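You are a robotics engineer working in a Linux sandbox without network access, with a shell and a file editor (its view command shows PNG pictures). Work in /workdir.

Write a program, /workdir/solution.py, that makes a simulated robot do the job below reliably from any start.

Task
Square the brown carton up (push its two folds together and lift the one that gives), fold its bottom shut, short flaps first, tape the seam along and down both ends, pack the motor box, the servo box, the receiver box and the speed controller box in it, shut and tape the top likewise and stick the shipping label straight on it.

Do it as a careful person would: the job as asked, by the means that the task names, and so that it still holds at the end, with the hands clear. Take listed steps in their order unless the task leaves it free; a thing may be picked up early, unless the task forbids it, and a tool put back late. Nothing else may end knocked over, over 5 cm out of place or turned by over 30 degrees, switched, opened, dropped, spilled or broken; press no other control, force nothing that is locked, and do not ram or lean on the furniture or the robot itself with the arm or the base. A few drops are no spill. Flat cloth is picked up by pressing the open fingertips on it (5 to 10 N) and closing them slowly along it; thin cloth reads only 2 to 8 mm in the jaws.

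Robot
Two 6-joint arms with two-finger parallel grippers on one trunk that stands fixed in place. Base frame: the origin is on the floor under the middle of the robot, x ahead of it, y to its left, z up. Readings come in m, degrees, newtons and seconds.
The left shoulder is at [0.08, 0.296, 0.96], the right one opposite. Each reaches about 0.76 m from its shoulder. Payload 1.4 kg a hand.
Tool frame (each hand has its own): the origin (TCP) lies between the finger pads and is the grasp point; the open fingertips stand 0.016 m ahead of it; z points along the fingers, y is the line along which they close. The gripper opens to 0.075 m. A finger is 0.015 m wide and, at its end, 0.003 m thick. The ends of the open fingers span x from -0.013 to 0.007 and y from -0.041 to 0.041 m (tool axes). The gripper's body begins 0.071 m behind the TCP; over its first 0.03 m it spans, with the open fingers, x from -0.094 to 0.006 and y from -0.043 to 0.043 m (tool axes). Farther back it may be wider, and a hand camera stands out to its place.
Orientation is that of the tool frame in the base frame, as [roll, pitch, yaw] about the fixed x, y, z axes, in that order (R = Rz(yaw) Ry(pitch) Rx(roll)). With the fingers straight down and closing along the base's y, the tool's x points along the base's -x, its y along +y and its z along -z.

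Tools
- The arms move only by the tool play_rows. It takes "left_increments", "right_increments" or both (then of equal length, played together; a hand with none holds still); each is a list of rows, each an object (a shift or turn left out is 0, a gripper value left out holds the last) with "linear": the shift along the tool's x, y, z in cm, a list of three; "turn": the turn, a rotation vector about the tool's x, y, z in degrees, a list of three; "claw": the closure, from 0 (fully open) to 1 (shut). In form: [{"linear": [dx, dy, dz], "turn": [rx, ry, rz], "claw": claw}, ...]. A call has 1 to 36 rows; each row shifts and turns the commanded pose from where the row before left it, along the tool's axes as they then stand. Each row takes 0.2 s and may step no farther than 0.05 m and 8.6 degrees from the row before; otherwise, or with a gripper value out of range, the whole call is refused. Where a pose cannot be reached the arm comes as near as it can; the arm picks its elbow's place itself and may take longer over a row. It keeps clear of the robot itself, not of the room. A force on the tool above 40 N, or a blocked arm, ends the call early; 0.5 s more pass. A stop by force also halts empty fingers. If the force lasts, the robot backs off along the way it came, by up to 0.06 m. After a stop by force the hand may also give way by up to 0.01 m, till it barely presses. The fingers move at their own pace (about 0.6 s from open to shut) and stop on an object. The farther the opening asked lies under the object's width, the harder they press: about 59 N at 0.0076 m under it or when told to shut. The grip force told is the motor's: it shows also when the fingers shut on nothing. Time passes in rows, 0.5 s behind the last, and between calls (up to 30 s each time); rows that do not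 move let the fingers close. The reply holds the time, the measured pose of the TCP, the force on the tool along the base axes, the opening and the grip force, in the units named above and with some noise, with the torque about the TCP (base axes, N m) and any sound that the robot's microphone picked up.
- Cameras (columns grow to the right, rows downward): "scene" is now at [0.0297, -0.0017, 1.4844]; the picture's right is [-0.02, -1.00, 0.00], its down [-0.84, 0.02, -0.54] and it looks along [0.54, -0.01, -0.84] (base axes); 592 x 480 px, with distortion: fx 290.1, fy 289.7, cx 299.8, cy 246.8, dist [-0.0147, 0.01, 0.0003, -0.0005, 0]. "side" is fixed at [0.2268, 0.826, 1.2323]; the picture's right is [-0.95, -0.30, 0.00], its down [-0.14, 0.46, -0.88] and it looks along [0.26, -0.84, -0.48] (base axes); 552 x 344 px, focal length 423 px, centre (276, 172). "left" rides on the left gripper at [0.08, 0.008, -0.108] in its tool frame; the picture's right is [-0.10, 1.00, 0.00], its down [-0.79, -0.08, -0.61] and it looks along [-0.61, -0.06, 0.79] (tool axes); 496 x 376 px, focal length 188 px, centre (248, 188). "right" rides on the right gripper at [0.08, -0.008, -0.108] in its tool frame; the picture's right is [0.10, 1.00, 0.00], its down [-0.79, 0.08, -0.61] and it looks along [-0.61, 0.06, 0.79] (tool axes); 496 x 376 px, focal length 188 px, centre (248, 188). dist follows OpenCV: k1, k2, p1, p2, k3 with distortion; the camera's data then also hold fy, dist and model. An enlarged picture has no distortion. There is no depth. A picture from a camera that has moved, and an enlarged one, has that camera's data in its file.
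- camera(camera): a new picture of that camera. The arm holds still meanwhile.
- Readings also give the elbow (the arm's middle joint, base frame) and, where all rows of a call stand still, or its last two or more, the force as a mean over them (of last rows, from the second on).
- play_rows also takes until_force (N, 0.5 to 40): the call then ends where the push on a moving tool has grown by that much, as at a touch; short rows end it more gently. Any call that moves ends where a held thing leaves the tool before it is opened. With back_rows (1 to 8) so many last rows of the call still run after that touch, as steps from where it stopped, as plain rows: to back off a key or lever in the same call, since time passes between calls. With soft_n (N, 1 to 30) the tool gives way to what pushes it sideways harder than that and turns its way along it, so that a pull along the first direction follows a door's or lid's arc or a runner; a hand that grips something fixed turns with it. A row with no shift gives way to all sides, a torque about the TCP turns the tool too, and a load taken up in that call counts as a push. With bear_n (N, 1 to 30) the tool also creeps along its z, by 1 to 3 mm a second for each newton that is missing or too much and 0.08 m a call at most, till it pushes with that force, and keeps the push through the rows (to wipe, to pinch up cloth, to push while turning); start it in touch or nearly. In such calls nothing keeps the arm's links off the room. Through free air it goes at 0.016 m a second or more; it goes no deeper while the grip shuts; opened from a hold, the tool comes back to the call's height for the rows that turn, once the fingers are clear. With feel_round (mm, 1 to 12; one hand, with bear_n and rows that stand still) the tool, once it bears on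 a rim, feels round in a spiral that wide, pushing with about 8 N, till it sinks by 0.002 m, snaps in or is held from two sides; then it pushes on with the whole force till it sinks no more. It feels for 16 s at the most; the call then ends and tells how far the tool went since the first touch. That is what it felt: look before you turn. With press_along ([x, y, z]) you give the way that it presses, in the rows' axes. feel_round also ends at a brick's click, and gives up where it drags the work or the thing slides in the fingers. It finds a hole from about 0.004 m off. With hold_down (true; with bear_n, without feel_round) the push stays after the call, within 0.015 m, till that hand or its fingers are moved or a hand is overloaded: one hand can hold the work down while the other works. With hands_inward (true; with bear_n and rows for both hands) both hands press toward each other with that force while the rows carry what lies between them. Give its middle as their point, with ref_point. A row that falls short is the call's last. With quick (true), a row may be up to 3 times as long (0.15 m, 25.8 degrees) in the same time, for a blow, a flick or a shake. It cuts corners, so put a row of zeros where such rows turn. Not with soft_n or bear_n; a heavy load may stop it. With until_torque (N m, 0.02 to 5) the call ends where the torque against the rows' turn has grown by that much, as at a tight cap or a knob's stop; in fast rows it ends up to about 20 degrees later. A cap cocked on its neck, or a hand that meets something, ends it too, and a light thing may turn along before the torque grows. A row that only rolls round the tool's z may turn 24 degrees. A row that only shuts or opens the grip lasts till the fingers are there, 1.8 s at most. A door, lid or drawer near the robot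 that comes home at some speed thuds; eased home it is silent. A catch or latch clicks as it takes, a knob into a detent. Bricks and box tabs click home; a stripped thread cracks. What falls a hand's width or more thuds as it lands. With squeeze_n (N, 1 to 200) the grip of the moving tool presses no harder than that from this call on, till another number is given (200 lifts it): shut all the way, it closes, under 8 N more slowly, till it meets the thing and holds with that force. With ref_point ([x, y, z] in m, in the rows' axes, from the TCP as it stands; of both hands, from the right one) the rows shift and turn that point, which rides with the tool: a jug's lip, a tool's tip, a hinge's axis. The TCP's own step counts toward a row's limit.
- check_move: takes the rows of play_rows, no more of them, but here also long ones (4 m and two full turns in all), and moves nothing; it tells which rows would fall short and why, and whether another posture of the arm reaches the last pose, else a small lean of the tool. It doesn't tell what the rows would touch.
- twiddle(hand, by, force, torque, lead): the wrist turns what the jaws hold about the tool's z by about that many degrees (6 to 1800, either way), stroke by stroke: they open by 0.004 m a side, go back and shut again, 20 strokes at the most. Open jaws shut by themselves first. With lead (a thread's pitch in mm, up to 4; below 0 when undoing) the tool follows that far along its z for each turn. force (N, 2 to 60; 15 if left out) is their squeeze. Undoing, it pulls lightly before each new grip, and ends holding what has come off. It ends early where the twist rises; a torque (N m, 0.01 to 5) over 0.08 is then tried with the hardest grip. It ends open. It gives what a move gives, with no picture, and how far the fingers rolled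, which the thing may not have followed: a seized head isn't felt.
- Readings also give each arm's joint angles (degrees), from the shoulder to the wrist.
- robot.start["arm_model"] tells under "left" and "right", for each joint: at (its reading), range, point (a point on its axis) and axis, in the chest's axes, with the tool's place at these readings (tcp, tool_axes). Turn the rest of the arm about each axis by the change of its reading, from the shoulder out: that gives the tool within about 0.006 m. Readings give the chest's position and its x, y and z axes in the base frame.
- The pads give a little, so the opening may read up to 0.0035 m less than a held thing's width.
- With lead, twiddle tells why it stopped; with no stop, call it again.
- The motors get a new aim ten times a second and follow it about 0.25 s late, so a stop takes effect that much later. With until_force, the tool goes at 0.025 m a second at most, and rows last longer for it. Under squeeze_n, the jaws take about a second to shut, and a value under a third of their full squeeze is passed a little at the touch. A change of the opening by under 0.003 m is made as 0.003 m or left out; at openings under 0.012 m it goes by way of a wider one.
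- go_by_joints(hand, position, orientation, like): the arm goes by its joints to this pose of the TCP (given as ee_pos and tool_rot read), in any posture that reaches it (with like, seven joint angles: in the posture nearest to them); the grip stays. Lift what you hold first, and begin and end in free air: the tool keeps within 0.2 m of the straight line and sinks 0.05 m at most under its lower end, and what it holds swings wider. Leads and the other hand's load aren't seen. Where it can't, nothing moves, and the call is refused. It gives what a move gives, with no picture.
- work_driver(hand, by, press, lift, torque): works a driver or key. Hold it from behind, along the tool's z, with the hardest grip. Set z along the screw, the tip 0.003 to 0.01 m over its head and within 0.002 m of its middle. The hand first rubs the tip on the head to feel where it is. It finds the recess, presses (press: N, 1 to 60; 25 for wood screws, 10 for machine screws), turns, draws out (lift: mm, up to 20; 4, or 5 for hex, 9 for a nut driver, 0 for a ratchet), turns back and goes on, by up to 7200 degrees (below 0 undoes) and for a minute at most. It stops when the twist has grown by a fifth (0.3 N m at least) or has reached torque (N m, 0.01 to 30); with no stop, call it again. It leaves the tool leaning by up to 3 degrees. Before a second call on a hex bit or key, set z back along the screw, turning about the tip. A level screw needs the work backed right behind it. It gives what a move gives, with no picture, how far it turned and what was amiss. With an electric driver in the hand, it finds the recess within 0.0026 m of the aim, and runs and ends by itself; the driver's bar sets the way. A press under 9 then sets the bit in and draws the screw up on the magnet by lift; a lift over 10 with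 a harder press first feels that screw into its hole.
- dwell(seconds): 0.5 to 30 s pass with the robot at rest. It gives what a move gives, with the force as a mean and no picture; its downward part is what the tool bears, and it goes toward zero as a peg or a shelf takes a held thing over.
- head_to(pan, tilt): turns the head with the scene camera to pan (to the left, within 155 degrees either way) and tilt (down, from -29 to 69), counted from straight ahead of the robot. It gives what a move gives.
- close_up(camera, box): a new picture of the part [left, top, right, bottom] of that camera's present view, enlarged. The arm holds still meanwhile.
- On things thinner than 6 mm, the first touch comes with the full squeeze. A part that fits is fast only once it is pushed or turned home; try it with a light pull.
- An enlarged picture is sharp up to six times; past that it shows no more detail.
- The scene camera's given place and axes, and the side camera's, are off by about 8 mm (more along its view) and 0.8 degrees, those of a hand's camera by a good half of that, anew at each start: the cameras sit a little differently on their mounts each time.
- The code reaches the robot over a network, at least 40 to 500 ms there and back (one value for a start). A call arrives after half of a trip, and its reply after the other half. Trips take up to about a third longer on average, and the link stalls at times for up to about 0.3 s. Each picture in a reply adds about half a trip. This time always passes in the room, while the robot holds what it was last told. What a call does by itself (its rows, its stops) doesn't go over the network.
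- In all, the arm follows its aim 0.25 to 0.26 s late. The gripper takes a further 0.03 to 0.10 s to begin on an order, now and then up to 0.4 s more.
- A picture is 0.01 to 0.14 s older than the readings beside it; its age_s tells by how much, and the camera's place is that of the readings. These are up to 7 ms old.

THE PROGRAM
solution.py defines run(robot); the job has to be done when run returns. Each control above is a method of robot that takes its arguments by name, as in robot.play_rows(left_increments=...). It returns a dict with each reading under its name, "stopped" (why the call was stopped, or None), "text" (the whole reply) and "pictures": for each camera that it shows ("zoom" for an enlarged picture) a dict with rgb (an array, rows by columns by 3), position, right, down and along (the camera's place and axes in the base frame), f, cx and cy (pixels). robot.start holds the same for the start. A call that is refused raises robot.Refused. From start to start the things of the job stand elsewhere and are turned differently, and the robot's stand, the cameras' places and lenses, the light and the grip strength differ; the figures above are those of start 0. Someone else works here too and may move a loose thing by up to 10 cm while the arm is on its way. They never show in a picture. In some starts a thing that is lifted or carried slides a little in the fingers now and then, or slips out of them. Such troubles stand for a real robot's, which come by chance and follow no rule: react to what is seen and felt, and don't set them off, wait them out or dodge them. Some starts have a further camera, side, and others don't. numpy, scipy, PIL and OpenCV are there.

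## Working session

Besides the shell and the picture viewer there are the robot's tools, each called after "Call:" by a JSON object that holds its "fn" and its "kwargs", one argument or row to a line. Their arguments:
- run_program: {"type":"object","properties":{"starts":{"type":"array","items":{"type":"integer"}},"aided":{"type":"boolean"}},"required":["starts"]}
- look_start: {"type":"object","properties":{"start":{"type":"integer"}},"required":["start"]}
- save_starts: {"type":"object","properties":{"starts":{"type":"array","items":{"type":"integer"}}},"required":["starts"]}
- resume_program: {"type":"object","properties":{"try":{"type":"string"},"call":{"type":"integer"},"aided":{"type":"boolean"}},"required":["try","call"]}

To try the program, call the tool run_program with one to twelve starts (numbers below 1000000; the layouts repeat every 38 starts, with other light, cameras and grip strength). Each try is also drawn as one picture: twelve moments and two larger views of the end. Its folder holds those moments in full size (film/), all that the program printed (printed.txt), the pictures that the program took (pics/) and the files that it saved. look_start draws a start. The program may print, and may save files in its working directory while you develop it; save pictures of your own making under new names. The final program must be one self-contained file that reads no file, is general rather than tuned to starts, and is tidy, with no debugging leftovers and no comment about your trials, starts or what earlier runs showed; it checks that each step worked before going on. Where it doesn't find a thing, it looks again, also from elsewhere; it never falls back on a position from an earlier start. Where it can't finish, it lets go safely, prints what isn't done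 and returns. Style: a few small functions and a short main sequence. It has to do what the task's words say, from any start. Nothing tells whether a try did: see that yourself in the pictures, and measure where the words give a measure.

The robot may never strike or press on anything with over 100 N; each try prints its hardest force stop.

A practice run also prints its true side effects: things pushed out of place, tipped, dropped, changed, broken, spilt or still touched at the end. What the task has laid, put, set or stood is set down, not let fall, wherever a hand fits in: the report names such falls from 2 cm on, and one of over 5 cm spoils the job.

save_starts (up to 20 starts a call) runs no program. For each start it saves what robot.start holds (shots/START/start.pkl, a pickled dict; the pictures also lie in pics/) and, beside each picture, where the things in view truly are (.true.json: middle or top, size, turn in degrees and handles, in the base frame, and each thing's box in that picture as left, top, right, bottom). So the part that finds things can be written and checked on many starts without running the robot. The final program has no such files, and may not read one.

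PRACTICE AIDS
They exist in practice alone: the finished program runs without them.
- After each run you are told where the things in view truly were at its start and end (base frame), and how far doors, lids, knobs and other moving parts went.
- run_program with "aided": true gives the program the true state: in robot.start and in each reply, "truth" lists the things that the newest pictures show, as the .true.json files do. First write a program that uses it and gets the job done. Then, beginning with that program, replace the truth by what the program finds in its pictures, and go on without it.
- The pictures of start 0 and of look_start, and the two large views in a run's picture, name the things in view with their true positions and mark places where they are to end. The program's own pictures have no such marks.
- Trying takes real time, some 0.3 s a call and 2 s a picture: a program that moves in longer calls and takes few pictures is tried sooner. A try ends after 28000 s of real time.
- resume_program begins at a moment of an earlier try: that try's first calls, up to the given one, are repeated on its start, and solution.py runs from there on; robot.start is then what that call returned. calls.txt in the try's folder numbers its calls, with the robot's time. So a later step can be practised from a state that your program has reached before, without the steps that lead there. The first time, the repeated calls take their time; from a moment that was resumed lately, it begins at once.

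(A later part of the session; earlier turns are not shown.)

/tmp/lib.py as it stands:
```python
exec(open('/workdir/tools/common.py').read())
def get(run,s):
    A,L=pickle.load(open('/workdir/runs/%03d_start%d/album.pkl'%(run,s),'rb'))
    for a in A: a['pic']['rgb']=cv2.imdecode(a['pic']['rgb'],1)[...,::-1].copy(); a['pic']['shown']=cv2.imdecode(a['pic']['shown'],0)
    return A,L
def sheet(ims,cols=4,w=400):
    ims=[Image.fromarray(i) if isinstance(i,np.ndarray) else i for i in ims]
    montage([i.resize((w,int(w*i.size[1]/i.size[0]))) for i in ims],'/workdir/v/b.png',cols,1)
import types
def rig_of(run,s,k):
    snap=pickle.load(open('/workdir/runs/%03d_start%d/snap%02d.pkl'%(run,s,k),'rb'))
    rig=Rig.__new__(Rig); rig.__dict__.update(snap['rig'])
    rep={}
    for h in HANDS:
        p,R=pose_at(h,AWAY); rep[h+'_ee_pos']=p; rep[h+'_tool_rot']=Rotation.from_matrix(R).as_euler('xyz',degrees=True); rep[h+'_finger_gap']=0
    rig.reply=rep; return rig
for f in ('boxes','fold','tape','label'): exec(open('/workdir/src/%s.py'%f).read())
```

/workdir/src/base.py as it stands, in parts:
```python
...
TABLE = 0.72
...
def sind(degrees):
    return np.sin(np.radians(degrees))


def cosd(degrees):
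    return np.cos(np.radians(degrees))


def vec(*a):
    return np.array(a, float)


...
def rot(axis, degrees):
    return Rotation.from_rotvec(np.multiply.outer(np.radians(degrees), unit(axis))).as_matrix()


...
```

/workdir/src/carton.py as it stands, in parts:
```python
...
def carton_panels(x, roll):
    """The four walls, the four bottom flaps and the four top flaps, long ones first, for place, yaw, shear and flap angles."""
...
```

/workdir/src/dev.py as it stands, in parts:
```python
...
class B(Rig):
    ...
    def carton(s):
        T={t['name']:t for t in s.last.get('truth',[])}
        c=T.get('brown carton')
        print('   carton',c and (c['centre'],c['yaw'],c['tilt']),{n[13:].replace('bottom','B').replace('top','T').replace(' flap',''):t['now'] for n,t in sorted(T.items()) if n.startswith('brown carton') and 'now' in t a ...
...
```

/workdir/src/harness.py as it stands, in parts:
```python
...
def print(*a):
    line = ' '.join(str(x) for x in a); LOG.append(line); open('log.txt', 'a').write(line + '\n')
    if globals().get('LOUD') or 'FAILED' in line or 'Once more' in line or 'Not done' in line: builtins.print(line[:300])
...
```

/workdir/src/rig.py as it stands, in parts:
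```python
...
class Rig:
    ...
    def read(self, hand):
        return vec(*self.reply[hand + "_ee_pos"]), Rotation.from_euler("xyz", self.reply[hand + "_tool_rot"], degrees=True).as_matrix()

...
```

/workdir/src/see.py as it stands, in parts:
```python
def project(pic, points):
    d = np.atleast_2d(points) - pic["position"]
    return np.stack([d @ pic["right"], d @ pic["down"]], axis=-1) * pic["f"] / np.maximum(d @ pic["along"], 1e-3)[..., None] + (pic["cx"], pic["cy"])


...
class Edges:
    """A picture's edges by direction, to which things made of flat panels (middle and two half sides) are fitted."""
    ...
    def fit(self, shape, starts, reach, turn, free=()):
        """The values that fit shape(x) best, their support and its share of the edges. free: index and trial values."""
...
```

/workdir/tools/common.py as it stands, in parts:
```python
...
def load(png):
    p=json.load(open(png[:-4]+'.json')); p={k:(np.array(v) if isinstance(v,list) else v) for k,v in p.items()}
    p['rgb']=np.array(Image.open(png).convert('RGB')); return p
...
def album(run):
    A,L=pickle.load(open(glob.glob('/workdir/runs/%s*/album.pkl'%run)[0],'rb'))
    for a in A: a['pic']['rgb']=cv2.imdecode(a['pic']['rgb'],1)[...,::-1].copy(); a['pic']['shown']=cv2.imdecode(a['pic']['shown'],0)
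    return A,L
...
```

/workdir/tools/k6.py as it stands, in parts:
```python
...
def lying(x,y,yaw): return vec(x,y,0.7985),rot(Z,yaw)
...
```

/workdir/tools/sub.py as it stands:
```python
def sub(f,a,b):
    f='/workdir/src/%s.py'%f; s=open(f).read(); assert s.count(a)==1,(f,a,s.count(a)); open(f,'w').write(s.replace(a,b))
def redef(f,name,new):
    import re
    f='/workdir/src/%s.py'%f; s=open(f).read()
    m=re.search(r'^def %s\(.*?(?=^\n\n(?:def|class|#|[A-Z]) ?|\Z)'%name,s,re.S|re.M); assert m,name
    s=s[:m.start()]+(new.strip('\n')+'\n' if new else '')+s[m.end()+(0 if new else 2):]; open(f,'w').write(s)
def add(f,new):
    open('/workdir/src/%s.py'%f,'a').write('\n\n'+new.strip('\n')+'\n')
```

View /workdir/v/b.png

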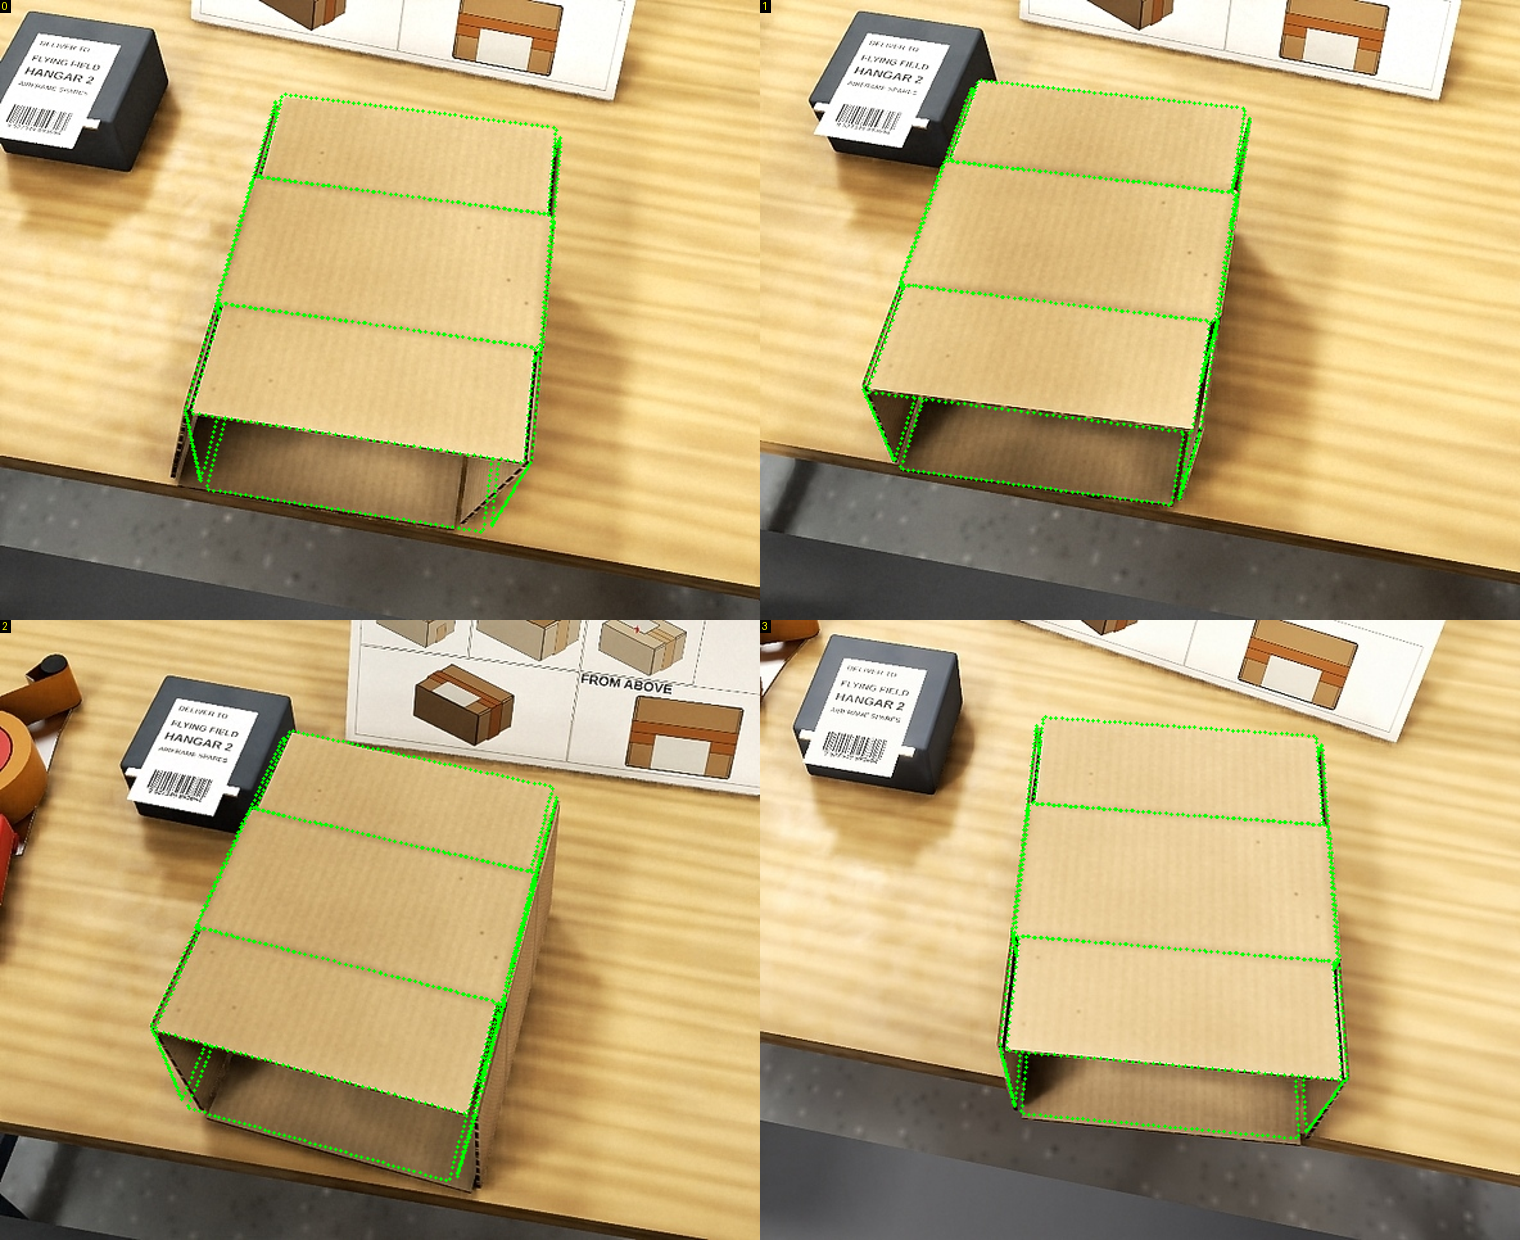

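```bash
cd /workdir; cat > /tmp/a.py <<'E'
exec(open('/tmp/lib.py').read())
import glob
D=[]
for d in sorted(glob.glob('runs/1[01]*_start*'))+sorted(glob.glob('runs/09*_start*')):
    try: A,L=pickle.load(open(d+'/album.pkl','rb'))
    except: continue
    for a in A:
        if 'fit' in a and a['roll']==0 and a['args'][0]!=0.11 and a['fit'][3]>45 and a['true'] and abs(a['true'][0]['centre'][2]-0.722)<0.004:
            p=a['pic']; p['rgb']=cv2.imdecode(p['rgb'],1)[...,::-1].copy(); p['shown']=cv2.imdecode(p['shown'],0)
            D.append((d[5:],a['call'],p,a['fit'],a['true']))
pickle.dump(D,open('/tmp/lying.pkl','wb')); print(len(D))
E
python3 /tmp/a.py; cat > /tmp/b.py <<'E'
exec(open('/tmp/lib.py').read())
D=pickle.load(open('/tmp/lying.pkl','rb'))
def scores(pic,x,angles):
    s=rot(Z,x[2])@X; n=np.cross(s,Z)
    g=np.log(cv2.GaussianBlur(pic['rgb'].astype(np.float32).mean(axis=2),(0,0),0.6)+15)
    top=vec(*x[:2],TABLE+0.0035+0.15*sind(x[3]))-0.075*cosd(x[3])*s-0.1226*n
    out=[]
    for th in angles:
        t=np.linspace(0.04,0.145,106)[:,None]; r=[0,0]
        for k in (-1,1):
            P=top+k*0.10675*s+t*(cosd(th)*s-Z*sind(x[3]))
            best=[]
            for o in (-0.002,0,0.002):
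                I=[cv2.remap(g,np.float32(project(pic,P+(o+q)*s)-0.5)[None],None,cv2.INTER_LINEAR)[0] for q in (-0.004,0,0.004)]
                best.append((np.abs(I[1][4:]-I[1][:-4]).mean(), ((I[0]+I[2])/2-I[1]).mean()))
            r+=np.mean(best,axis=0)
        out.append(r)
    return np.array(out)
ang=np.arange(46,116.)
for d,c,pic,x,t in D:
    s=rot(Z,x[2])@X
    true=np.degrees(np.arccos(np.clip((vec(*t[0]['centre'])-(vec(*x[:2],0)-0.075*cosd(x[3])*s))@s/0.15,-1,1)))
    S=scores(pic,x,ang)
    def rep(v):
        k=v.argmax(); return '%3d (%.2f vs %.2f)'%(ang[k],v[k],v[np.abs(ang-ang[k])>5].max())
    print(d,c,'fit %d true %.0f/%.0f'%(x[3],true,t[1]),'dash',rep(S[:,0]),'ridge',rep(S[:,1]),'sum',rep(S.sum(1)))
E
python3 /tmp/b.py
```

```text
83
100_start0 233 fit 88 true 86/nan dash  87 (0.25 vs 0.14) ridge  88 (0.31 vs 0.03) sum  88 (0.53 vs 0.15)
100_start0 234 fit 86 true 86/nan dash  86 (0.25 vs 0.15) ridge  87 (0.27 vs 0.03) sum  87 (0.50 vs 0.17)
100_start1 297 fit 92 true 93/nan dash  92 (0.30 vs 0.13) ridge  92 (0.09 vs 0.03) sum  92 (0.39 vs 0.13)
100_start1 298 fit 92 true 93/nan dash  93 (0.30 vs 0.13) ridge  92 (0.10 vs 0.05) sum  92 (0.39 vs 0.14)
100_start3 343 fit 84 true 84/nan dash  85 (0.21 vs 0.08) ridge  84 (0.42 vs 0.02) sum  85 (0.64 vs 0.09)
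100_start3 344 fit 84 true 84/nan dash  84 (0.21 vs 0.08) ridge  85 (0.41 vs 0.02) sum  85 (0.62 vs 0.09)
100_start32 162 fit 92 true 94/nan dash  93 (0.30 vs 0.09) ridge  91 (0.15 vs 0.03) sum  92 (0.44 vs 0.11)
100_start32 163 fit 94 true 95/nan dash  94 (0.30 vs 0.09) ridge  93 (0.22 vs 0.02) sum  93 (0.49 vs 0.10)
100_start4 243 fit 86 true 84/nan dash  86 (0.28 vs 0.09) ridge  86 (0.27 vs 0.01) sum  86 (0.55 vs 0.09)
100_start4 244 fit 86 true 84/nan dash  86 (0.28 vs 0.09) ridge  86 (0.30 vs 0.01) sum  86 (0.57 vs 0.09)
102_start1 298 fit 92 true 93/nan dash  93 (0.30 vs 0.13) ridge  92 (0.09 vs 0.05) sum  92 (0.38 vs 0.13)
103_start1 298 fit 92 true 93/nan dash  93 (0.30 vs 0.13) ridge  92 (0.10 vs 0.05) sum  92 (0.40 vs 0.13)
104_start1 298 fit 92 true 93/nan dash  93 (0.30 vs 0.13) ridge  92 (0.10 vs 0.05) sum  92 (0.40 vs 0.13)
104_start1 302 fit 66 true 66/nan dash  66 (0.34 vs 0.12) ridge  67 (0.32 vs 0.02) sum  66 (0.64 vs 0.14)
104_start1 303 fit 66 true 66/nan dash  66 (0.36 vs 0.12) ridge  67 (0.32 vs 0.02) sum  66 (0.65 vs 0.13)
104_start1 304 fit 66 true 66/nan dash  65 (0.36 vs 0.12) ridge  66 (0.32 vs 0.02) sum  66 (0.67 vs 0.13)
104_start1 310 fit 88 true 88/nan dash  88 (0.31 vs 0.12) ridge  88 (0.10 vs 0.03) sum  88 (0.41 vs 0.14)
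105_start1 298 fit 92 true 93/nan dash  93 (0.30 vs 0.13) ridge  92 (0.10 vs 0.05) sum  92 (0.40 vs 0.13)
106_start1 298 fit 92 true 93/nan dash  93 (0.30 vs 0.13) ridge  92 (0.10 vs 0.05) sum  92 (0.40 vs 0.13)
107_start1 298 fit 92 true 93/nan dash  93 (0.30 vs 0.13) ridge  92 (0.10 vs 0.05) sum  92 (0.40 vs 0.13)
107_start1 307 fit 66 true 58/nan dash  59 (0.28 vs 0.10) ridge  61 (0.18 vs 0.06) sum  60 (0.42 vs 0.15)
107_start1 308 fit 58 true 58/nan dash  57 (0.30 vs 0.10) ridge  58 (0.38 vs 0.05) sum  58 (0.67 vs 0.11)
107_start1 314 fit 58 true 58/nan dash  57 (0.27 vs 0.12) ridge  59 (0.34 vs 0.02) sum  59 (0.57 vs 0.08)
107_start1 317 fit 58 true 58/nan dash  57 (0.28 vs 0.12) ridge  59 (0.34 vs 0.03) sum  59 (0.58 vs 0.08)
107_start1 320 fit 58 true 58/nan dash  57 (0.28 vs 0.12) ridge  58 (0.34 vs 0.03) sum  58 (0.61 vs 0.10)
107_start1 323 fit 58 true 58/nan dash  57 (0.28 vs 0.12) ridge  59 (0.34 vs 0.02) sum  59 (0.58 vs 0.09)
107_start1 326 fit 58 true 58/nan dash  57 (0.28 vs 0.12) ridge  59 (0.34 vs 0.02) sum  58 (0.60 vs 0.11)
107_start1 329 fit 58 true 58/nan dash  57 (0.29 vs 0.12) ridge  59 (0.35 vs 0.03) sum  58 (0.62 vs 0.11)
108_start1 298 fit 92 true 93/nan dash  93 (0.30 vs 0.13) ridge  92 (0.10 vs 0.05) sum  92 (0.40 vs 0.13)
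108_start1 307 fit 92 true 93/nan dash  92 (0.31 vs 0.13) ridge  92 (0.12 vs 0.05) sum  92 (0.43 vs 0.15)
108_start1 316 fit 92 true 93/nan dash  92 (0.30 vs 0.14) ridge  92 (0.13 vs 0.03) sum  92 (0.44 vs 0.14)
108_start1 325 fit 98 true 180/nan dash 106 (0.09 vs 0.09) ridge  93 (0.03 vs 0.03) sum 106 (0.12 vs 0.08)
108_start1 326 fit 84 true 180/nan dash  97 (0.06 vs 0.05) ridge 100 (0.14 vs 0.01) sum 100 (0.19 vs 0.06)
108_start1 327 fit 96 true 97/nan dash  88 (0.28 vs 0.28) ridge 100 (0.23 vs 0.11) sum  93 (0.36 vs 0.34)
108_start1 336 fit 96 true 80/nan dash  79 (0.32 vs 0.16) ridge  80 (0.22 vs 0.09) sum  80 (0.51 vs 0.23)
108_start1 345 fit 96 true 82/nan dash  81 (0.31 vs 0.11) ridge  82 (0.24 vs 0.03) sum  82 (0.52 vs 0.11)
108_start1 354 fit 84 true 79/nan dash  78 (0.29 vs 0.14) ridge  80 (0.28 vs 0.06) sum  80 (0.49 vs 0.13)
108_start1 363 fit 76 true 77/nan dash  77 (0.27 vs 0.08) ridge  80 (0.22 vs 0.02) sum  78 (0.38 vs 0.12)
108_start1 364 fit 76 true 76/nan dash  76 (0.29 vs 0.07) ridge  77 (0.29 vs 0.04) sum  77 (0.55 vs 0.10)
108_start1 370 fit 90 true 91/nan dash  91 (0.27 vs 0.11) ridge  91 (0.19 vs 0.04) sum  91 (0.46 vs 0.13)
109_start0 210 fit 88 true 86/nan dash  88 (0.26 vs 0.15) ridge  89 (0.21 vs 0.03) sum  88 (0.46 vs 0.15)
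109_start0 211 fit 88 true 86/nan dash  87 (0.25 vs 0.15) ridge  88 (0.26 vs 0.03) sum  88 (0.50 vs 0.15)
109_start1 229 fit 92 true 93/nan dash  92 (0.32 vs 0.13) ridge  92 (0.13 vs 0.04) sum  92 (0.45 vs 0.14)
109_start1 230 fit 92 true 93/nan dash  92 (0.31 vs 0.13) ridge  93 (0.10 vs 0.04) sum  92 (0.40 vs 0.14)
109_start3 198 fit 94 true 94/nan dash  95 (0.24 vs 0.10) ridge  94 (0.49 vs 0.01) sum  94 (0.71 vs 0.11)
109_start3 199 fit 94 true 93/nan dash  94 (0.18 vs 0.10) ridge  94 (0.31 vs 0.02) sum  94 (0.49 vs 0.12)
109_start3 200 fit 76 true 93/nan dash  93 (0.22 vs 0.09) ridge  92 (0.60 vs 0.01) sum  92 (0.81 vs 0.08)
109_start3 201 fit 94 true 94/nan dash  95 (0.25 vs 0.12) ridge  95 (0.44 vs 0.01) sum  95 (0.69 vs 0.11)
109_start3 202 fit 94 true 94/nan dash  95 (0.20 vs 0.10) ridge  95 (0.38 vs 0.01) sum  95 (0.58 vs 0.09)
109_start5 259 fit 86 true 85/nan dash  86 (0.20 vs 0.09) ridge  86 (0.34 vs 0.02) sum  86 (0.54 vs 0.10)
109_start5 260 fit 86 true 85/nan dash  87 (0.21 vs 0.09) ridge  86 (0.32 vs 0.02) sum  86 (0.52 vs 0.11)
110_start0 245 fit 92 true 92/92 dash  93 (0.27 vs 0.12) ridge  93 (0.19 vs 0.01) sum  93 (0.46 vs 0.13)
110_start0 246 fit 92 true 92/92 dash  93 (0.22 vs 0.11) ridge  92 (0.21 vs 0.02) sum  92 (0.42 vs 0.12)
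110_start0 247 fit 92 true 92/92 dash  93 (0.27 vs 0.11) ridge  92 (0.24 vs 0.01) sum  92 (0.50 vs 0.12)
110_start12 249 fit 50 true 46/nan dash  49 (0.34 vs 0.11) ridge  49 (0.46 vs 0.02) sum  49 (0.80 vs 0.12)
110_start12 255 fit 48 true 44/nan dash  48 (0.33 vs 0.11) ridge  48 (0.50 vs 0.01) sum  48 (0.83 vs 0.10)
110_start12 262 fit 46 true 42/nan dash  46 (0.27 vs 0.10) ridge  46 (0.37 vs 0.01) sum  46 (0.64 vs 0.10)
110_start13 179 fit 86 true 93/nan dash  92 (0.29 vs 0.10) ridge  92 (0.58 vs 0.01) sum  92 (0.88 vs 0.10)
110_start13 180 fit 86 true 93/nan dash  92 (0.28 vs 0.10) ridge  92 (0.61 vs 0.02) sum  92 (0.89 vs 0.12)
110_start14 247 fit 86 true 87/nan dash  87 (0.39 vs 0.12) ridge  87 (0.47 vs 0.03) sum  87 (0.86 vs 0.13)
110_start14 248 fit 86 true 87/nan dash  87 (0.38 vs 0.14) ridge  87 (0.47 vs 0.02) sum  87 (0.85 vs 0.14)
110_start14 257 fit 72 true 57/nan dash  56 (0.36 vs 0.14) ridge  59 (0.21 vs 0.03) sum  58 (0.46 vs 0.17)
110_start14 258 fit 66 true 57/nan dash  55 (0.37 vs 0.13) ridge  56 (0.29 vs 0.06) sum  55 (0.64 vs 0.17)
110_start14 259 fit 56 true 57/nan dash  57 (0.45 vs 0.15) ridge  57 (0.58 vs 0.02) sum  57 (1.04 vs 0.09)
110_start14 265 fit 56 true 57/nan dash  56 (0.42 vs 0.17) ridge  57 (0.45 vs 0.05) sum  57 (0.87 vs 0.12)
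110_start14 272 fit 92 true 93/nan dash  92 (0.32 vs 0.12) ridge  92 (0.29 vs 0.02) sum  92 (0.62 vs 0.12)
110_start2 221 fit 92 true 93/nan dash  93 (0.34 vs 0.16) ridge  93 (0.40 vs 0.06) sum  93 (0.74 vs 0.22)
110_start2 222 fit 84 true 93/nan dash  93 (0.34 vs 0.16) ridge  93 (0.35 vs 0.04) sum  93 (0.69 vs 0.20)
110_start7 203 fit 92 true 92/nan dash  93 (0.33 vs 0.16) ridge  93 (0.24 vs 0.03) sum  93 (0.57 vs 0.17)
110_start7 204 fit 92 true 92/nan dash  92 (0.32 vs 0.15) ridge  92 (0.21 vs 0.04) sum  92 (0.53 vs 0.17)
119_start14 257 fit 56 true 57/nan dash  56 (0.38 vs 0.16) ridge  58 (0.45 vs 0.01) sum  57 (0.82 vs 0.11)
119_start14 258 fit 56 true 57/nan dash  56 (0.32 vs 0.16) ridge  57 (0.48 vs 0.04) sum  57 (0.79 vs 0.11)
119_start14 259 fit 56 true 57/nan dash  56 (0.38 vs 0.18) ridge  57 (0.58 vs 0.02) sum  57 (0.95 vs 0.10)
119_start14 272 fit 80 true 73/nan dash  68 (0.06 vs 0.05) ridge  70 (0.06 vs 0.02) sum  70 (0.11 vs 0.06)
119_start14 273 fit 94 true 93/nan dash  96 (0.19 vs 0.15) ridge  93 (0.09 vs 0.02) sum  92 (0.24 vs 0.19)
090_start15 187 fit 88 true 87/nan dash  87 (0.25 vs 0.14) ridge  88 (0.17 vs 0.04) sum  88 (0.41 vs 0.18)
090_start15 188 fit 88 true 87/nan dash  88 (0.24 vs 0.14) ridge  88 (0.17 vs 0.03) sum  88 (0.41 vs 0.16)
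090_start9 256 fit 92 true 92/nan dash  93 (0.28 vs 0.12) ridge  93 (0.32 vs 0.01) sum  93 (0.59 vs 0.11)
090_start9 257 fit 92 true 92/nan dash  93 (0.27 vs 0.12) ridge  93 (0.26 vs 0.00) sum  93 (0.53 vs 0.10)
094_start9 257 fit 92 true 92/nan dash  93 (0.28 vs 0.11) ridge  92 (0.26 vs 0.00) sum  92 (0.54 vs 0.10)
095_start9 257 fit 92 true 92/nan dash  93 (0.27 vs 0.12) ridge  93 (0.26 vs 0.01) sum  93 (0.53 vs 0.10)
096_start9 257 fit 92 true 92/nan dash  93 (0.27 vs 0.12) ridge  93 (0.26 vs 0.01) sum  93 (0.54 vs 0.10)
097_start9 257 fit 92 true 92/nan dash  93 (0.27 vs 0.12) ridge  93 (0.26 vs 0.01) sum  93 (0.53 vs 0.10)
```

```bash
cd /workdir; cat > /tmp/e.py <<'E'
exec(open('/workdir/tools/sub.py').read())
add('carton','''
def spot_shear(pic, x):
    """The shear of the lying carton whose upper wall is at x, from the dark, dashed cut edges of its near short flaps."""
    grey = np.log(cv2.GaussianBlur(np.float32(pic["rgb"].mean(axis=2)), (0, 0), 0.6) + 15)
    s, drop = rot(Z, x[2]) @ X, sind(x[3]) * Z
    rim = vec(*x[:2], TABLE + 0.0035) + 0.15 * drop - 0.1226 * np.cross(s, Z)
    aside = np.array([end + play + step for step in (-0.004, 0, 0.004) for end in (-0.1068, 0.1068) for play in (-0.002, 0, 0.002)])

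    def score(shear):
        points = rim + np.outer(np.linspace(0.04, 0.145, 106), cosd(shear) * s - drop) + aside[:, None, None] * s
        left, on, right = np.split(cv2.remap(grey, np.float32(project(pic, points) - 0.5), None, cv2.INTER_LINEAR), 3)
        return np.abs(on[:, 4:] - on[:, :-4]).mean() + ((left + right) / 2 - on).mean()
    return max(np.arange(36.0, 116), key=score)
''')
redef('look','fit_carton','''
def fit_carton(rig, edges, reach, turn, free=(), rolls=None):
    """How well the carton's edges are borne out, with its values and roll, for the best fit near those expected."""
    def moved(x, way):
        # a lying carton is fitted by its upper wall, which is best seen, so that this stays in place as the shear is tried
        return np.r_[x[:2] + way * (roll == 0) * 0.075 * cosd(x[3]) * vec(cosd(x[2]), sind(x[2])), x[2:]]

    def shape(x):
        return carton_panels(moved(x, 1), roll)
    starts, fits = [rig.carton.copy() for _ in range(4 if free else 1)], []
    for (index, values), k in itertools.product(free, (1, 2, 3)):
        starts[k][index] = values[(len(values) - 1) * (k - 1) * 2 // 5]
    for roll in rolls or [rig.roll]:
        x, score, share = edges.fit(shape, [moved(x, -1) for x in starts], reach, turn, free)
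        if free and roll == 0 and x[3] > 40:
            x = edges.fit(shape, [np.r_[x[:3], spot_shear(edges.pic, x), x[4:]]], 0.01, 2)[0]
        fits.append((score, share, moved(x, 1), roll))
    return max(fits, key=lambda f: f[0])[1:]
''')
E
python3 /tmp/e.py; cat > /tmp/b.py <<'E'
exec(open('/tmp/lib.py').read())
import types,time
D=pickle.load(open('/tmp/lying.pkl','rb')); out=[]
for d,c,pic,x,t in D[::3]:
    if d.startswith('108') : continue
    x0=x.copy(); x0[3]=85; x0[:2]+=(0.005,-0.01)
    rig=types.SimpleNamespace(carton=x0,roll=0); t0=time.time()
    sh,f,r=fit_carton(rig,Edges(pic,vec(*x[:2],TABLE+0.05)),0.04,15,[(3,np.arange(56,111,2))])
    out.append('%s:%d->%d e%s s%.2f'%(d[:3],x[3],f[3],(1000*(carton_panels(f,0)[0,0]-t[0]['centre']))[:2].round(),sh))
print('; '.join(out))
E
python3 /tmp/b.py
```

```text
100:88->88 e[-3. -5.] s0.13; 100:92->92 e[-1.  2.] s0.14; 100:92->93 e[6. 4.] s0.12; 100:86->86 e[ 1. -6.] s0.15; 104:92->92 e[-1.  2.] s0.14; 104:66->67 e[ 0. -3.] s0.13; 106:92->92 e[-1.  2.] s0.14; 107:58->59 e[ 1. -3.] s0.15; 107:58->58 e[0. 0.] s0.15; 107:58->58 e[-0.  0.] s0.15; 109:92->92 e[0. 1.] s0.14; 109:94->94 e[ 1. -1.] s0.09; 109:94->94 e[ 2. -1.] s0.08; 110:92->92 e[-1. -0.] s0.10; 110:50->46 e[-0. -3.] s0.06; 110:86->91 e[3. 4.] s0.12; 110:86->87 e[-1. -1.] s0.12; 110:56->57 e[-1.  1.] s0.14; 110:92->93 e[3. 0.] s0.11; 110:92->93 e[-2. -3.] s0.12; 119:56->57 e[ 1. -1.] s0.14; 090:88->88 e[-1. -3.] s0.13; 090:92->92 e[-1.  0.] s0.12; 096:92->93 e[-1. -1.] s0.12
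```

```bash
cd /workdir; cat src/tape.py src/label.py
```

```text
# the grip for taping, with the hand's camera toward the roll
TAPING = rot(Y, -10) @ rot(Z, 180)


def gun_grip(gun, grip=TAPING):
    """The hand's pose on the gun's handle, in a grip given as its turn against the gun."""
    roller, axes = gun
    return roller + axes @ vec(-0.21, 0.033, -0.004), axes @ grip @ DOWN


def in_hand(points, grip=TAPING):
    """Points of the gun in the axes of the hand that holds it."""
    p, R = gun_grip((np.zeros(3), LEVEL), grip)
    return (points - p) @ R


def gun_ease(rig, guns, grip):
    return rig.ease("left", [up(gun_grip(gun, grip), height) for gun in guns for height in (0.01, 0.1)], 0.06, ["tape gun", "right", "table"])


def moving_grip(rig, *guns):
    """The grip with the most room at all these places of the gun."""
    return max([rot(Y, -lean) for lean in range(0, 51, 5)] + [TAPING], key=lambda grip: min(gun_ease(rig, guns, grip), 0.03))


def gun_balls(grip=TAPING):
    return np.column_stack([in_hand(GUN_BALLS[:, :3], grip), GUN_BALLS[:, 3]])


def take_gun(rig, grip):
    park(rig, ["left"])
    gun = find(rig, "tape gun")
    rig.travel("left", up(gun_grip(gun, grip), 0.07), opening=0.06)
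    gun = spot_handle(rig.picture("left"), gun)
    if gun is None:
        raise Trouble("the tape gun has been moved")
    pose = gun_grip(gun, grip)
    pick_up(rig, "left", "tape gun", pose, gun_balls(grip), 0.021, FULL)
    rig.home = rig.home or gun
    rig.weight["left"] = 4.0, in_hand(vec(-0.125, 0.04, 0), grip)
    must(rig, {"left": [up(pose, 0.1)]}, step=0.02)


def put_gun(rig, gun, grip):
    set_down(rig, "left", gun_grip(gun, grip))
    note(rig, "tape gun", gun)


def gun_rests(rig, home):
    """Places for the gun at which the hand can take it either way round, the handiest first."""
    front, _, left = rig.edges
    others = rig.things["feeder"] + rig.things["card"] + [(vec(*rig.station, TABLE), LEVEL, vec(0.3, 0.2, 0.1))]
    others += [block for name in BOXES for block in rig.things.get(name, ())]
    for spot, turn in itertools.product(table_spots(rig, vec(0.36, 0.42), 0.05), (0, -10, 10)):
        axes = rot(Z, heading(spot - vec(0.06, 0.3, 0)) + 85 + turn)
        gun = spot + 0.029 * Z - axes @ vec(-0.21, 0.033, 0), axes
        hub = gun[0] + axes @ HUB_PLACE
        if hub[0] > front + 0.065 and hub[1] < left - 0.09 and clearance(np.column_stack([gun[0] + GUN_BALLS[:, :3] @ axes.T, GUN_BALLS[:, 3]]), others) > 0.015:
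            if gun_ease(rig, [gun], TAPING) > 0.02 and gun_ease(rig, [gun, home], moving_grip(rig, gun, home)) > 0.004:
                yield gun


def move_gun(rig, goal, slack):
    def there():
        park(rig)
        roller, axes = find(rig, "tape gun")
        return np.linalg.norm(roller - goal[0] + (axes - goal[1]) @ HUB_PLACE) < slack and np.linalg.norm(turn_of(axes.T @ goal[1])) < 10

    def act():
        grip = moving_grip(rig, rig.seen["tape gun"], goal)
        take_gun(rig, grip)
        put_gun(rig, goal, grip)
    persist(rig, there, act, "the tape gun does not come to its place")


def ready_gun(rig):
    """Lays the gun across, so that the hand can take it in the turned grip."""
    park(rig)
    rig.rest = next(gun_rests(rig, find(rig, "tape gun")), None)
    if rig.rest is None:
        raise Trouble("there is no room to turn the tape gun")
    move_gun(rig, rig.rest, 0.03)


def return_gun(rig):
    if rig.home:
        move_gun(rig, rig.home, 0.03)


def holding(rig, height, down=0.0, back=0.0, dip=0.0):
    """The right hand's aim with its open fingers on both long flaps, near the far end. dip: how far the left finger is turned down."""
    top, s, n = stance(rig, HINGE[rig.roll] + 0.007)
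    lean = rot(Z, -122) @ s
    R = frame(-Z * cosd(70) - lean * sind(70), x=lean) @ rot(Z, -dip)
    return loaded("right", at(top + 0.058 * s - 0.008 * n + height * Z, R), -down * Z - back * s)


def hold_flaps(rig):
    """Presses the long flaps shut, the left one first, lest a fingertip get under it."""
    rig.travel("right", holding(rig, 0.085, dip=12), opening=OPEN)
    expect_flaps(rig, 0, 90)
    must(rig, {"right": [holding(rig, 0.06, dip=12), holding(rig, 0.03, 4, dip=12), holding(rig, 0.012, 7, dip=10), holding(rig, 0.003, 10), holding(rig, 0, 15, 2)]}, step=0.02)
    follow_carton(rig, 0.03)


def roller_at(rig, along, height, tilt, ahead=0.0, down=0.0):
    """The left hand's aim for the gun's roller at a place by the seam, pushing ahead and down."""
    top, s, n = stance(rig, HINGE[rig.roll] + 0.002)
    nose = -Z * cosd(tilt) - s * sind(tilt)
    gun = top + along * s + height * Z, np.column_stack([nose, np.cross(nose, n), -n])
    return loaded("left", gun_grip(gun), ahead * s - down * Z, in_hand(np.zeros(3)))


def taping_room(rig, place, yaw):
    """The least room that the carton, the arms and the gun would have while taping at a place."""
    trial, fixed, rooms = copy.copy(rig), FIXED + rig.things["feeder"] + rig.things["card"], []
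    for trial.roll in HINGE:
        trial.carton = np.r_[place, yaw, 90, np.zeros(8)]
        points = (-0.15, -0.02, -8), (-0.14, -0.04, -8), (-0.118, 0.022, -8), (0.135, -0.008, 55), (0.118, -0.06, 55), (0.16, -0.06, 35)
        left = np.array([joints_for("left", *roller_at(trial, *point)) for point in points])
        right = np.array([joints_for("right", *pose) for pose in (holding(trial, 0), holding(trial, 0.085), long_tip(trial, "right", 0, 0.07, 0.038))])
        balls, (middle, s, n) = arm_balls("left", left, 0.02, gun_balls()), stance(trial, TABLE + 0.05)
        rooms += [clearance(balls, fixed).min(), clearance(balls[:3], [], arm_balls("right", right, OPEN)[0]).min() - 0.015, 2 * leeway(left), 2 * leeway(right),
                  clearance(np.r_[middle, 0.12][None], fixed)]
    return min(rooms)


def choose_station(rig):
    """Settles where the carton stands while it is shut and taped, and the heading of its seam."""
    near = rolling_place(rig)[0]
    trials = [(vec(x, y), yaw) for x in np.arange(near, max(near, 0.44) + 0.011, 0.01) for y in np.arange(0, 0.11, 0.02) for yaw in range(24, 46, 3)]
    rig.station, rig.seam = max(trials, key=lambda trial: taping_room(rig, *trial))


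def roller_place(rig):
    """Where the roller is: along the seam, across it and over it."""
    (p, R), (top, s, n) = rig.pose("left"), stance(rig, HINGE[rig.roll] + 0.002)
    return (p + R @ in_hand(np.zeros(3)) - top) @ np.column_stack([s, n, Z])


def roll_tape(rig, shift, *legs):
    """Leads the roller along legs of way points, shifted along and across the seam, and steers it back onto the seam after each."""
    _, s, n = stance(rig)
    for leg in legs:
        rig.move({"left": [(p + shift[0] * s + shift[1] * n, R) for p, R in [roller_at(rig, *point) for point in leg]]}, step=0.009, turn=5)
        shift[1] -= np.clip(0.7 * roller_place(rig)[1], -0.008, 0.008)


def clamp(rig, back, height, ahead=0.0, down=0.0):
    """The right hand's aim with one finger on the taped seam and the other behind the near end wall."""
    top, s, n = stance(rig, HINGE[rig.roll] + 0.002)
    R = frame(s * sind(30) - Z * cosd(30), x=n)
    point = TIP + 0.039 * np.sign(R[:, 1] @ s) * Y
    return loaded("right", at(top - (0.0464 + back) * s + height * Z, R, point), ahead * s - down * Z, point)


def start_strip(rig, shift):
    """Rolls the tape up the near end and onto the held flaps, and takes the holding hand away. Tells whether it has taken."""
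    p, R = roller_at(rig, -0.15, -0.02, -8)
    rig.travel("left", (p - 0.05 * stance(rig)[2], R))
    must(rig, {"left": [(p, R)]}, step=0.015)
    rig.heard = ""
    roll_tape(rig, shift, [(-0.14, -0.04, -8)], [(-0.116, -0.04, -8, 5)])
    shift[0] = np.clip(roller_place(rig)[0] + 0.12, -0.01, 0.025)
    roll_tape(rig, shift, [(-0.12, -0.04, -8, 4.5), (-0.12, -0.002, -8, 4.5), (-0.12, 0.012, -8, 4), (-0.114, 0.024, -8, 2), (-0.092, 0.024, -6)])
    for height in (0.034, 0.044):
        if roller_place(rig)[0] < shift[0] - 0.106:
            roll_tape(rig, shift, [(-0.088, height, -6)])
    roll_tape(rig, shift, [(-0.088, 0.012, -6, 0, 2)])
    if roller_place(rig)[0] < shift[0] - 0.104:
        return False
    roll_tape(rig, shift, [(-0.085, 0.012, -6, 0, 8)], [(-0.063, 0.012, -2, 0, 8)])
    p, R = holding(rig, 0.05)
    must(rig, {"right": [(p, R), (p + 0.015 * Z + 0.11 * stance(rig)[2], R)]})
    return "rip" in rig.heard and "snap" not in rig.heard


def lay_strip(rig, shift):
    """Rolls the tape along the seam till the roller drops over the far edge, while the right hand keeps the carton from sliding."""
    roll_tape(rig, shift, [(-0.005, 0.012, 8, 0, 8)], [(0.055, 0.012, 25, 0, 8)])
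    follow_carton(rig, 0.03)
    rig.travel("right", clamp(rig, 0.02, 0.03))
    rig.move({"right": [clamp(rig, 0.01, 0.005), clamp(rig, 0, 0, 0, 10)]}, step=0.01)
    roll_tape(rig, shift, [(0.075, 0.012, 38, 0, 5), (0.085, 0.012, 47, 0, 2)])
    edge, _, level = roller_place(rig)
    for along in np.arange(0.112, 0.16, 0.006):
        roll_tape(rig, shift, [(along, level - 0.022, 49)])
        ahead, _, height = roller_place(rig)
        if height < level - 0.013:
            break
        if height > level - 0.005:
            edge = ahead
    shift[0] = np.clip(edge + 0.019, ahead - 0.02, ahead - 0.002) - 0.12


def end_strip(rig, shift):
    """Rolls the tape down the far end, where the blade cuts it as the gun is tilted."""
    rig.move({"right": [clamp(rig, 0, 0, 4, 10)]})
    rig.heard = ""
    roll_tape(rig, shift, [(0.12, -0.012, 52), (0.12, -0.012, 52, -5)])
    for _ in range(2):
        if "rip" not in rig.heard:
            shift[0] -= 0.005
            roll_tape(rig, shift, [(0.12, -0.012, 52, -5)])
    roll_tape(rig, shift, [(0.12, -0.03, 54, -5), (0.12, -0.061, 55, -5)])
    for tilt in (45, 35, 28, 21):
        if "snap" not in rig.heard:
            roll_tape(rig, shift, [(0.12, -0.061, tilt, -5)])
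    roll_tape(rig, shift, [(0.125, -0.06, 38), (0.145, -0.055, 38)])
    rig.move({"right": [clamp(rig, 0, 0, 0, 5), clamp(rig, 0.01, 0.03), clamp(rig, 0.03, 0.06)]})


def run_tape(rig):
    if bare_seam(rig) > 7:
        fold_long_flaps(rig)
    else:
        move_carton(rig, rig.station, rig.seam)
    take_gun(rig, TAPING)
    if follow_carton(rig, 0.11) > 0.012:
        raise Trouble("the carton has been moved")
    hold_flaps(rig)
    shift = np.zeros(2)
    if start_strip(rig, shift):
        lay_strip(rig, shift)
        end_strip(rig, shift)
    else:
        rig.move({"left": [up(rig.pose("left"), 0.03), roller_at(rig, -0.15, 0.04, -8)]}, step=0.02)
        rig.move({"right": [up(rig.pose("right"), 0.07)]})
        expect_flaps(rig, 0, 55)
    park(rig, ["right"])
    put_gun(rig, rig.rest, TAPING)


def bare_spots(rig, pic, line):
    """At how many places of a line the colour is neither fuller nor glossier than that of the card on either side."""
    def colour(aside):
        u, v = np.clip(project(pic, line + np.multiply.outer((-aside, aside), stance(rig)[2])[:, None]).astype(int), 0, np.array(pic["shown"].shape[::-1]) - 1).T
        return colours(pic["rgb"])[1:, v, u]
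    return ((1, 2) @ np.maximum(colour(0.005).min(axis=2) - colour(0.04).max(axis=2), 0) < 0.11).sum()


def tail(rig, end):
    """Places down the near (-1) or the far (1) end of the carton that the tape should cover."""
    top, s, _ = stance(rig, HINGE[rig.roll] + 0.002)
    return [top + 0.109 * end * s - depth * Z for depth in (0.012, 0.018, 0.024)]


def bare_seam(rig):
    """At how many of fifteen places along the seam and down the near end the head sees no tape."""
    find_carton(rig)
    top, s, _ = stance(rig, HINGE[rig.roll] + 0.002)
    return bare_spots(rig, rig.picture("scene", top, 0.2), [top + along * s for along in np.linspace(-0.095, 0.095, 12)] + tail(rig, -1))


def far_end_picture(rig):
    """The end that the head cannot see, through the left hand's open fingers."""
    top, s, _ = stance(rig, HINGE[rig.roll])

    def view(turn, tilt):
        way = rig.carton[2] + turn
        return top + 0.11 * s + 0.085 * rot(Z, way) @ X + 0.065 * Z, leaning(180, tilt, way + 180)
    turn, tilt = max(itertools.product(range(30, 61, 5), range(0, 41, 10)), key=lambda v: min(rig.ease("left", [view(*v)], OPEN), 0.025) - (v[0] + v[1]) / 1e4)
    rig.travel("left", view(turn, tilt), opening=OPEN)
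    return rig.picture("left", top + 0.11 * s, 0.1)


def taped(rig):
    """Whether the tape shows along the seam and down both ends."""
    return bare_seam(rig) <= 1 and bare_spots(rig, far_end_picture(rig), tail(rig, 1)) <= 1


def tape_seam(rig):
    persist(rig, lambda: taped(rig), lambda: run_tape(rig), "the tape does not hold", 3)


def turn_upright(rig):
    roll_to(rig, 180, rolling_place(rig) + (0.03, 0))
    roll_to(rig, 270, packing_place(rig))
    move_carton(rig, packing_place(rig), 90)


def packing_place(rig):
    return vec(max(0.38, rig.edges[0] + 0.065), 0.0)


def slot_grip(name):
    """The lean and the offset with which a box is held for its place in the carton."""
    _, where, along = SLOTS[name]
    return 6 + 150 * (where + along), along, 0


def slot_way(rig, name, shift=0.0):
    """The right hand's poses from over the carton down to a box's place in it."""
    floor, s, n = stance(rig, TABLE + 0.0075)
    (lane, where, _), (lean, along, _), half = SLOTS[name], slot_grip(name), rig.seen[name][2]
    poses = []
    for height, out, extra in ((0.19, 1, 18 - lean), (0.12, 1, (18 - lean) / 4), (0.075, 1, 0), (0.048, 0.15, 0), (0.004, 0, 0)):
        axes = rot(Z, rig.carton[2]) @ rot(X, -9 if lane > 0 else 7 * (1 - out)) @ rot(Y, -extra)
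        middle = floor + (half[2] + height) * Z + (lane + out * (0.008 - 0.75 * lane)) * n + (where + shift - out * (where + along - 0.015) * (out == 1 or where > 0)) * s
        poses.append(box_grip((middle, axes, half), lean, along))
    return poses


def in_carton(rig, name):
    """Whether the right hand's camera sees a box of this colour in the carton."""
    floor, s, n = stance(rig, TABLE + 0.02)
    rig.travel("right", slot_way(rig, name)[0])
    pic = rig.picture("right", floor, 0.16)
    inside = covered(pic, project(pic, floor + CUBE * (0.103, 0.073, 0.015) @ np.array([s, n, Z])))
    return (coloured(pic, *BOXES[name][1]) & inside).sum() * pixel_size(pic, floor) ** 2 > 0.0006


def pack_box(rig, name):
    def grip(block):
        return best_grip(rig, "right", name, block, [slot_grip(name)])
    flap_angles(rig, 2, -90, 30)
    for _ in range(2):
        if not grip(find(rig, name)):
            shift_box(rig, name, [("right", vec(0.36, -0.34), grip)])
            park(rig)
    if not grip(rig.seen[name]):
        raise Trouble("the %s cannot be taken" % name)
    take_box(rig, "right", name, *grip(rig.seen[name]))
    rig.travel("right", slot_way(rig, name)[0])
    slide = check_hold(rig, "right", name, *slot_grip(name)[:2], 0.013)
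    way = slot_way(rig, name, -slide)
    must(rig, {"right": way[1:-1]}, step=0.015)
    for shift in (0, -0.008, 0.008):
        over, place = slot_way(rig, name, shift - slide)[-2:]
        rig.move({"right": [over]})
        rig.move({"right": [place]}, step=0.01, until_force=14)
        if rig.pose("right")[0][2] < place[0][2] + 0.008:
            break
    release(rig, "right", 0.011)
    rig.move({"right": way[-2::-1]}, step=0.025)


def pack(rig):
    for name in SLOTS:
        persist(rig, lambda: in_carton(rig, name), lambda: pack_box(rig, name), "the %s does not get into the carton" % name)


def label_grip(label, swing, bend, back=0.0, height=0.0):
    """The left hand's pose with one fingertip over and one under the label's near end, which it bends up."""
    middle, axes = label
    return at(middle + axes @ vec(-0.044 - back, 0, height), axes @ rot(Y, bend) @ rot(Z, swing) @ frame(X, y=Z))


def label_place(rig):
    top, s, n = stance(rig, HINGE[270] + 0.002)
    return top - 0.012 * s - 0.022 * n, rot(Z, rig.carton[2])


def least_bend(rig, label, swing):
    """The least bend of the label with which the hand has room at the feeder."""
    for bend in range(10, 46, 5):
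        if rig.ease("left", [label_grip(label, swing, bend, *step) for step in ((-0.005, 0), (0.03, 0), (0.02, 0.09))], 0.024, ["right", "feeder"]) > 0.008:
            return bend
    return 50


def take_label(rig):
    """Pinches the label's end where it stands out over the feeder and peels it off. Tells the fingers' swing."""
    park(rig)
    label = find(rig, "label")
    swing = min(range(-15, -41, -5), key=lambda swing: least_bend(rig, label, swing) + abs(swing + 25) / 2)
    rig.travel("left", label_grip(label, swing, least_bend(rig, label, swing), 0.02, 0.09), opening=0.024)
    near = spot_label(rig.picture("left", label[0], 0.12))
    if near is None or np.linalg.norm(near[0] - label[0]) > 0.03:
        raise Trouble("the label has been moved")
    grip = functools.partial(label_grip, note(rig, "label", near), swing, least_bend(rig, near, swing))
    must(rig, {"left": [grip(0.025, 0.03), grip(0.025)]}, step=0.02)
    rig.settle({"left": grip(0.025)})
    must(rig, {"left": [(rig.aim("left")[0] + 0.025 * near[1][:, 0], rig.aim("left")[1])]}, step=0.01)
    rig.grip("left", 0)
    must(rig, {"left": [grip(0, 0.01), grip(0.01, 0.03), grip(0.02, 0.09)]}, step=0.008)
    rig.load["left"] = np.array([(*(TIP + rot(Y, swing) @ vec(side, -0.15 * far, far)), 0.02) for side in (-0.025, 0.025) for far in (0.03, 0.06, 0.09)])
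    return swing


def rubbing(rig, along, across, height=0.0, force=0.0):
    """The right hand's aim with its shut fingertips at a place on the label."""
    (middle, axes), lean = label_place(rig), rot(Z, rig.carton[2] - 118) @ X
    return loaded("right", at(middle + axes @ vec(along, across, 0.003 + height), frame(-Z * cosd(42) - lean * sind(42), x=lean)), -force * Z)


def steadying(rig, height, force=0.0):
    """The left hand's aim with its shut fingertips on the carton, beyond the label."""
    top, s, n = stance(rig, HINGE[270] + 0.005)
    return loaded("left", at(top + 0.088 * s - 0.045 * n + height * Z, leaning(rig.carton[2] + 90, 40, rig.carton[2] - 90)), -force * Z)


def stick_label(rig):
    """Lays the label down, far end first, presses that end on, lets go of the other and rubs it all down."""
    swing = take_label(rig)

    def grip(back, height):
        return label_grip(label_place(rig), swing, 33, back, height)
    for _ in range(3):
        rig.travel("left", grip(-0.025, 0.09))
        if follow_carton(rig, 0.11) < 0.012:
            break
    rig.settle({"left": grip(-0.025, 0.09)})
    must(rig, {"left": [grip(-0.025, 0.065), grip(-0.015, 0.045), grip(-0.006, 0.025), grip(0, 0.007)]}, step=0.008)
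    rig.load["left"] = ()
    rig.travel("right", rubbing(rig, 0.035, 0, 0.04), opening=0)
    must(rig, {"right": [rubbing(rig, 0.035, 0, 0.005), rubbing(rig, 0.035, 0, 0, 6)]}, step=0.01)
    rig.grip("left", 0.012)
    must(rig, {"left": [grip(0.026, 0.01), grip(0.03, 0.07)]}, step=0.008)
    rig.travel("left", steadying(rig, 0.04), opening=0)
    must(rig, {"left": [steadying(rig, 0.005), steadying(rig, 0, 14)]}, step=0.01)
    strokes = (-0.046, 0), (-0.046, 0.024), (0.046, 0.024), (0.046, -0.024), (-0.046, -0.024)
    must(rig, {"right": [rubbing(rig, *spot, 0, 6) for spot in strokes] + [rubbing(rig, *strokes[-1], 0.05)]}, step=0.012)
    must(rig, {"left": [steadying(rig, 0.05)]}, step=0.012)


def label_skew(rig):
    """By how many degrees the label on the carton is turned against the seam, or None if there is none."""
    find_carton(rig)
    top = stance(rig, HINGE[270] + 0.002)[0]
    label = spot_label(rig.picture("scene", top, 0.16), top[2])
    if label is not None and np.linalg.norm(label[0] - top) < 0.07:
        return abs(wrap(heading(label[1][:, 0]) - rig.carton[2], 90))


def label_carton(rig):
    move_carton(rig, rig.station, rig.seam, 0.025, 8)
    persist(rig, lambda: label_skew(rig) is not None, lambda: stick_label(rig), "the label is not on the carton", 3)
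    if (label_skew(rig) or 0) > 8:
        raise Trouble("the label has stuck askew")
```

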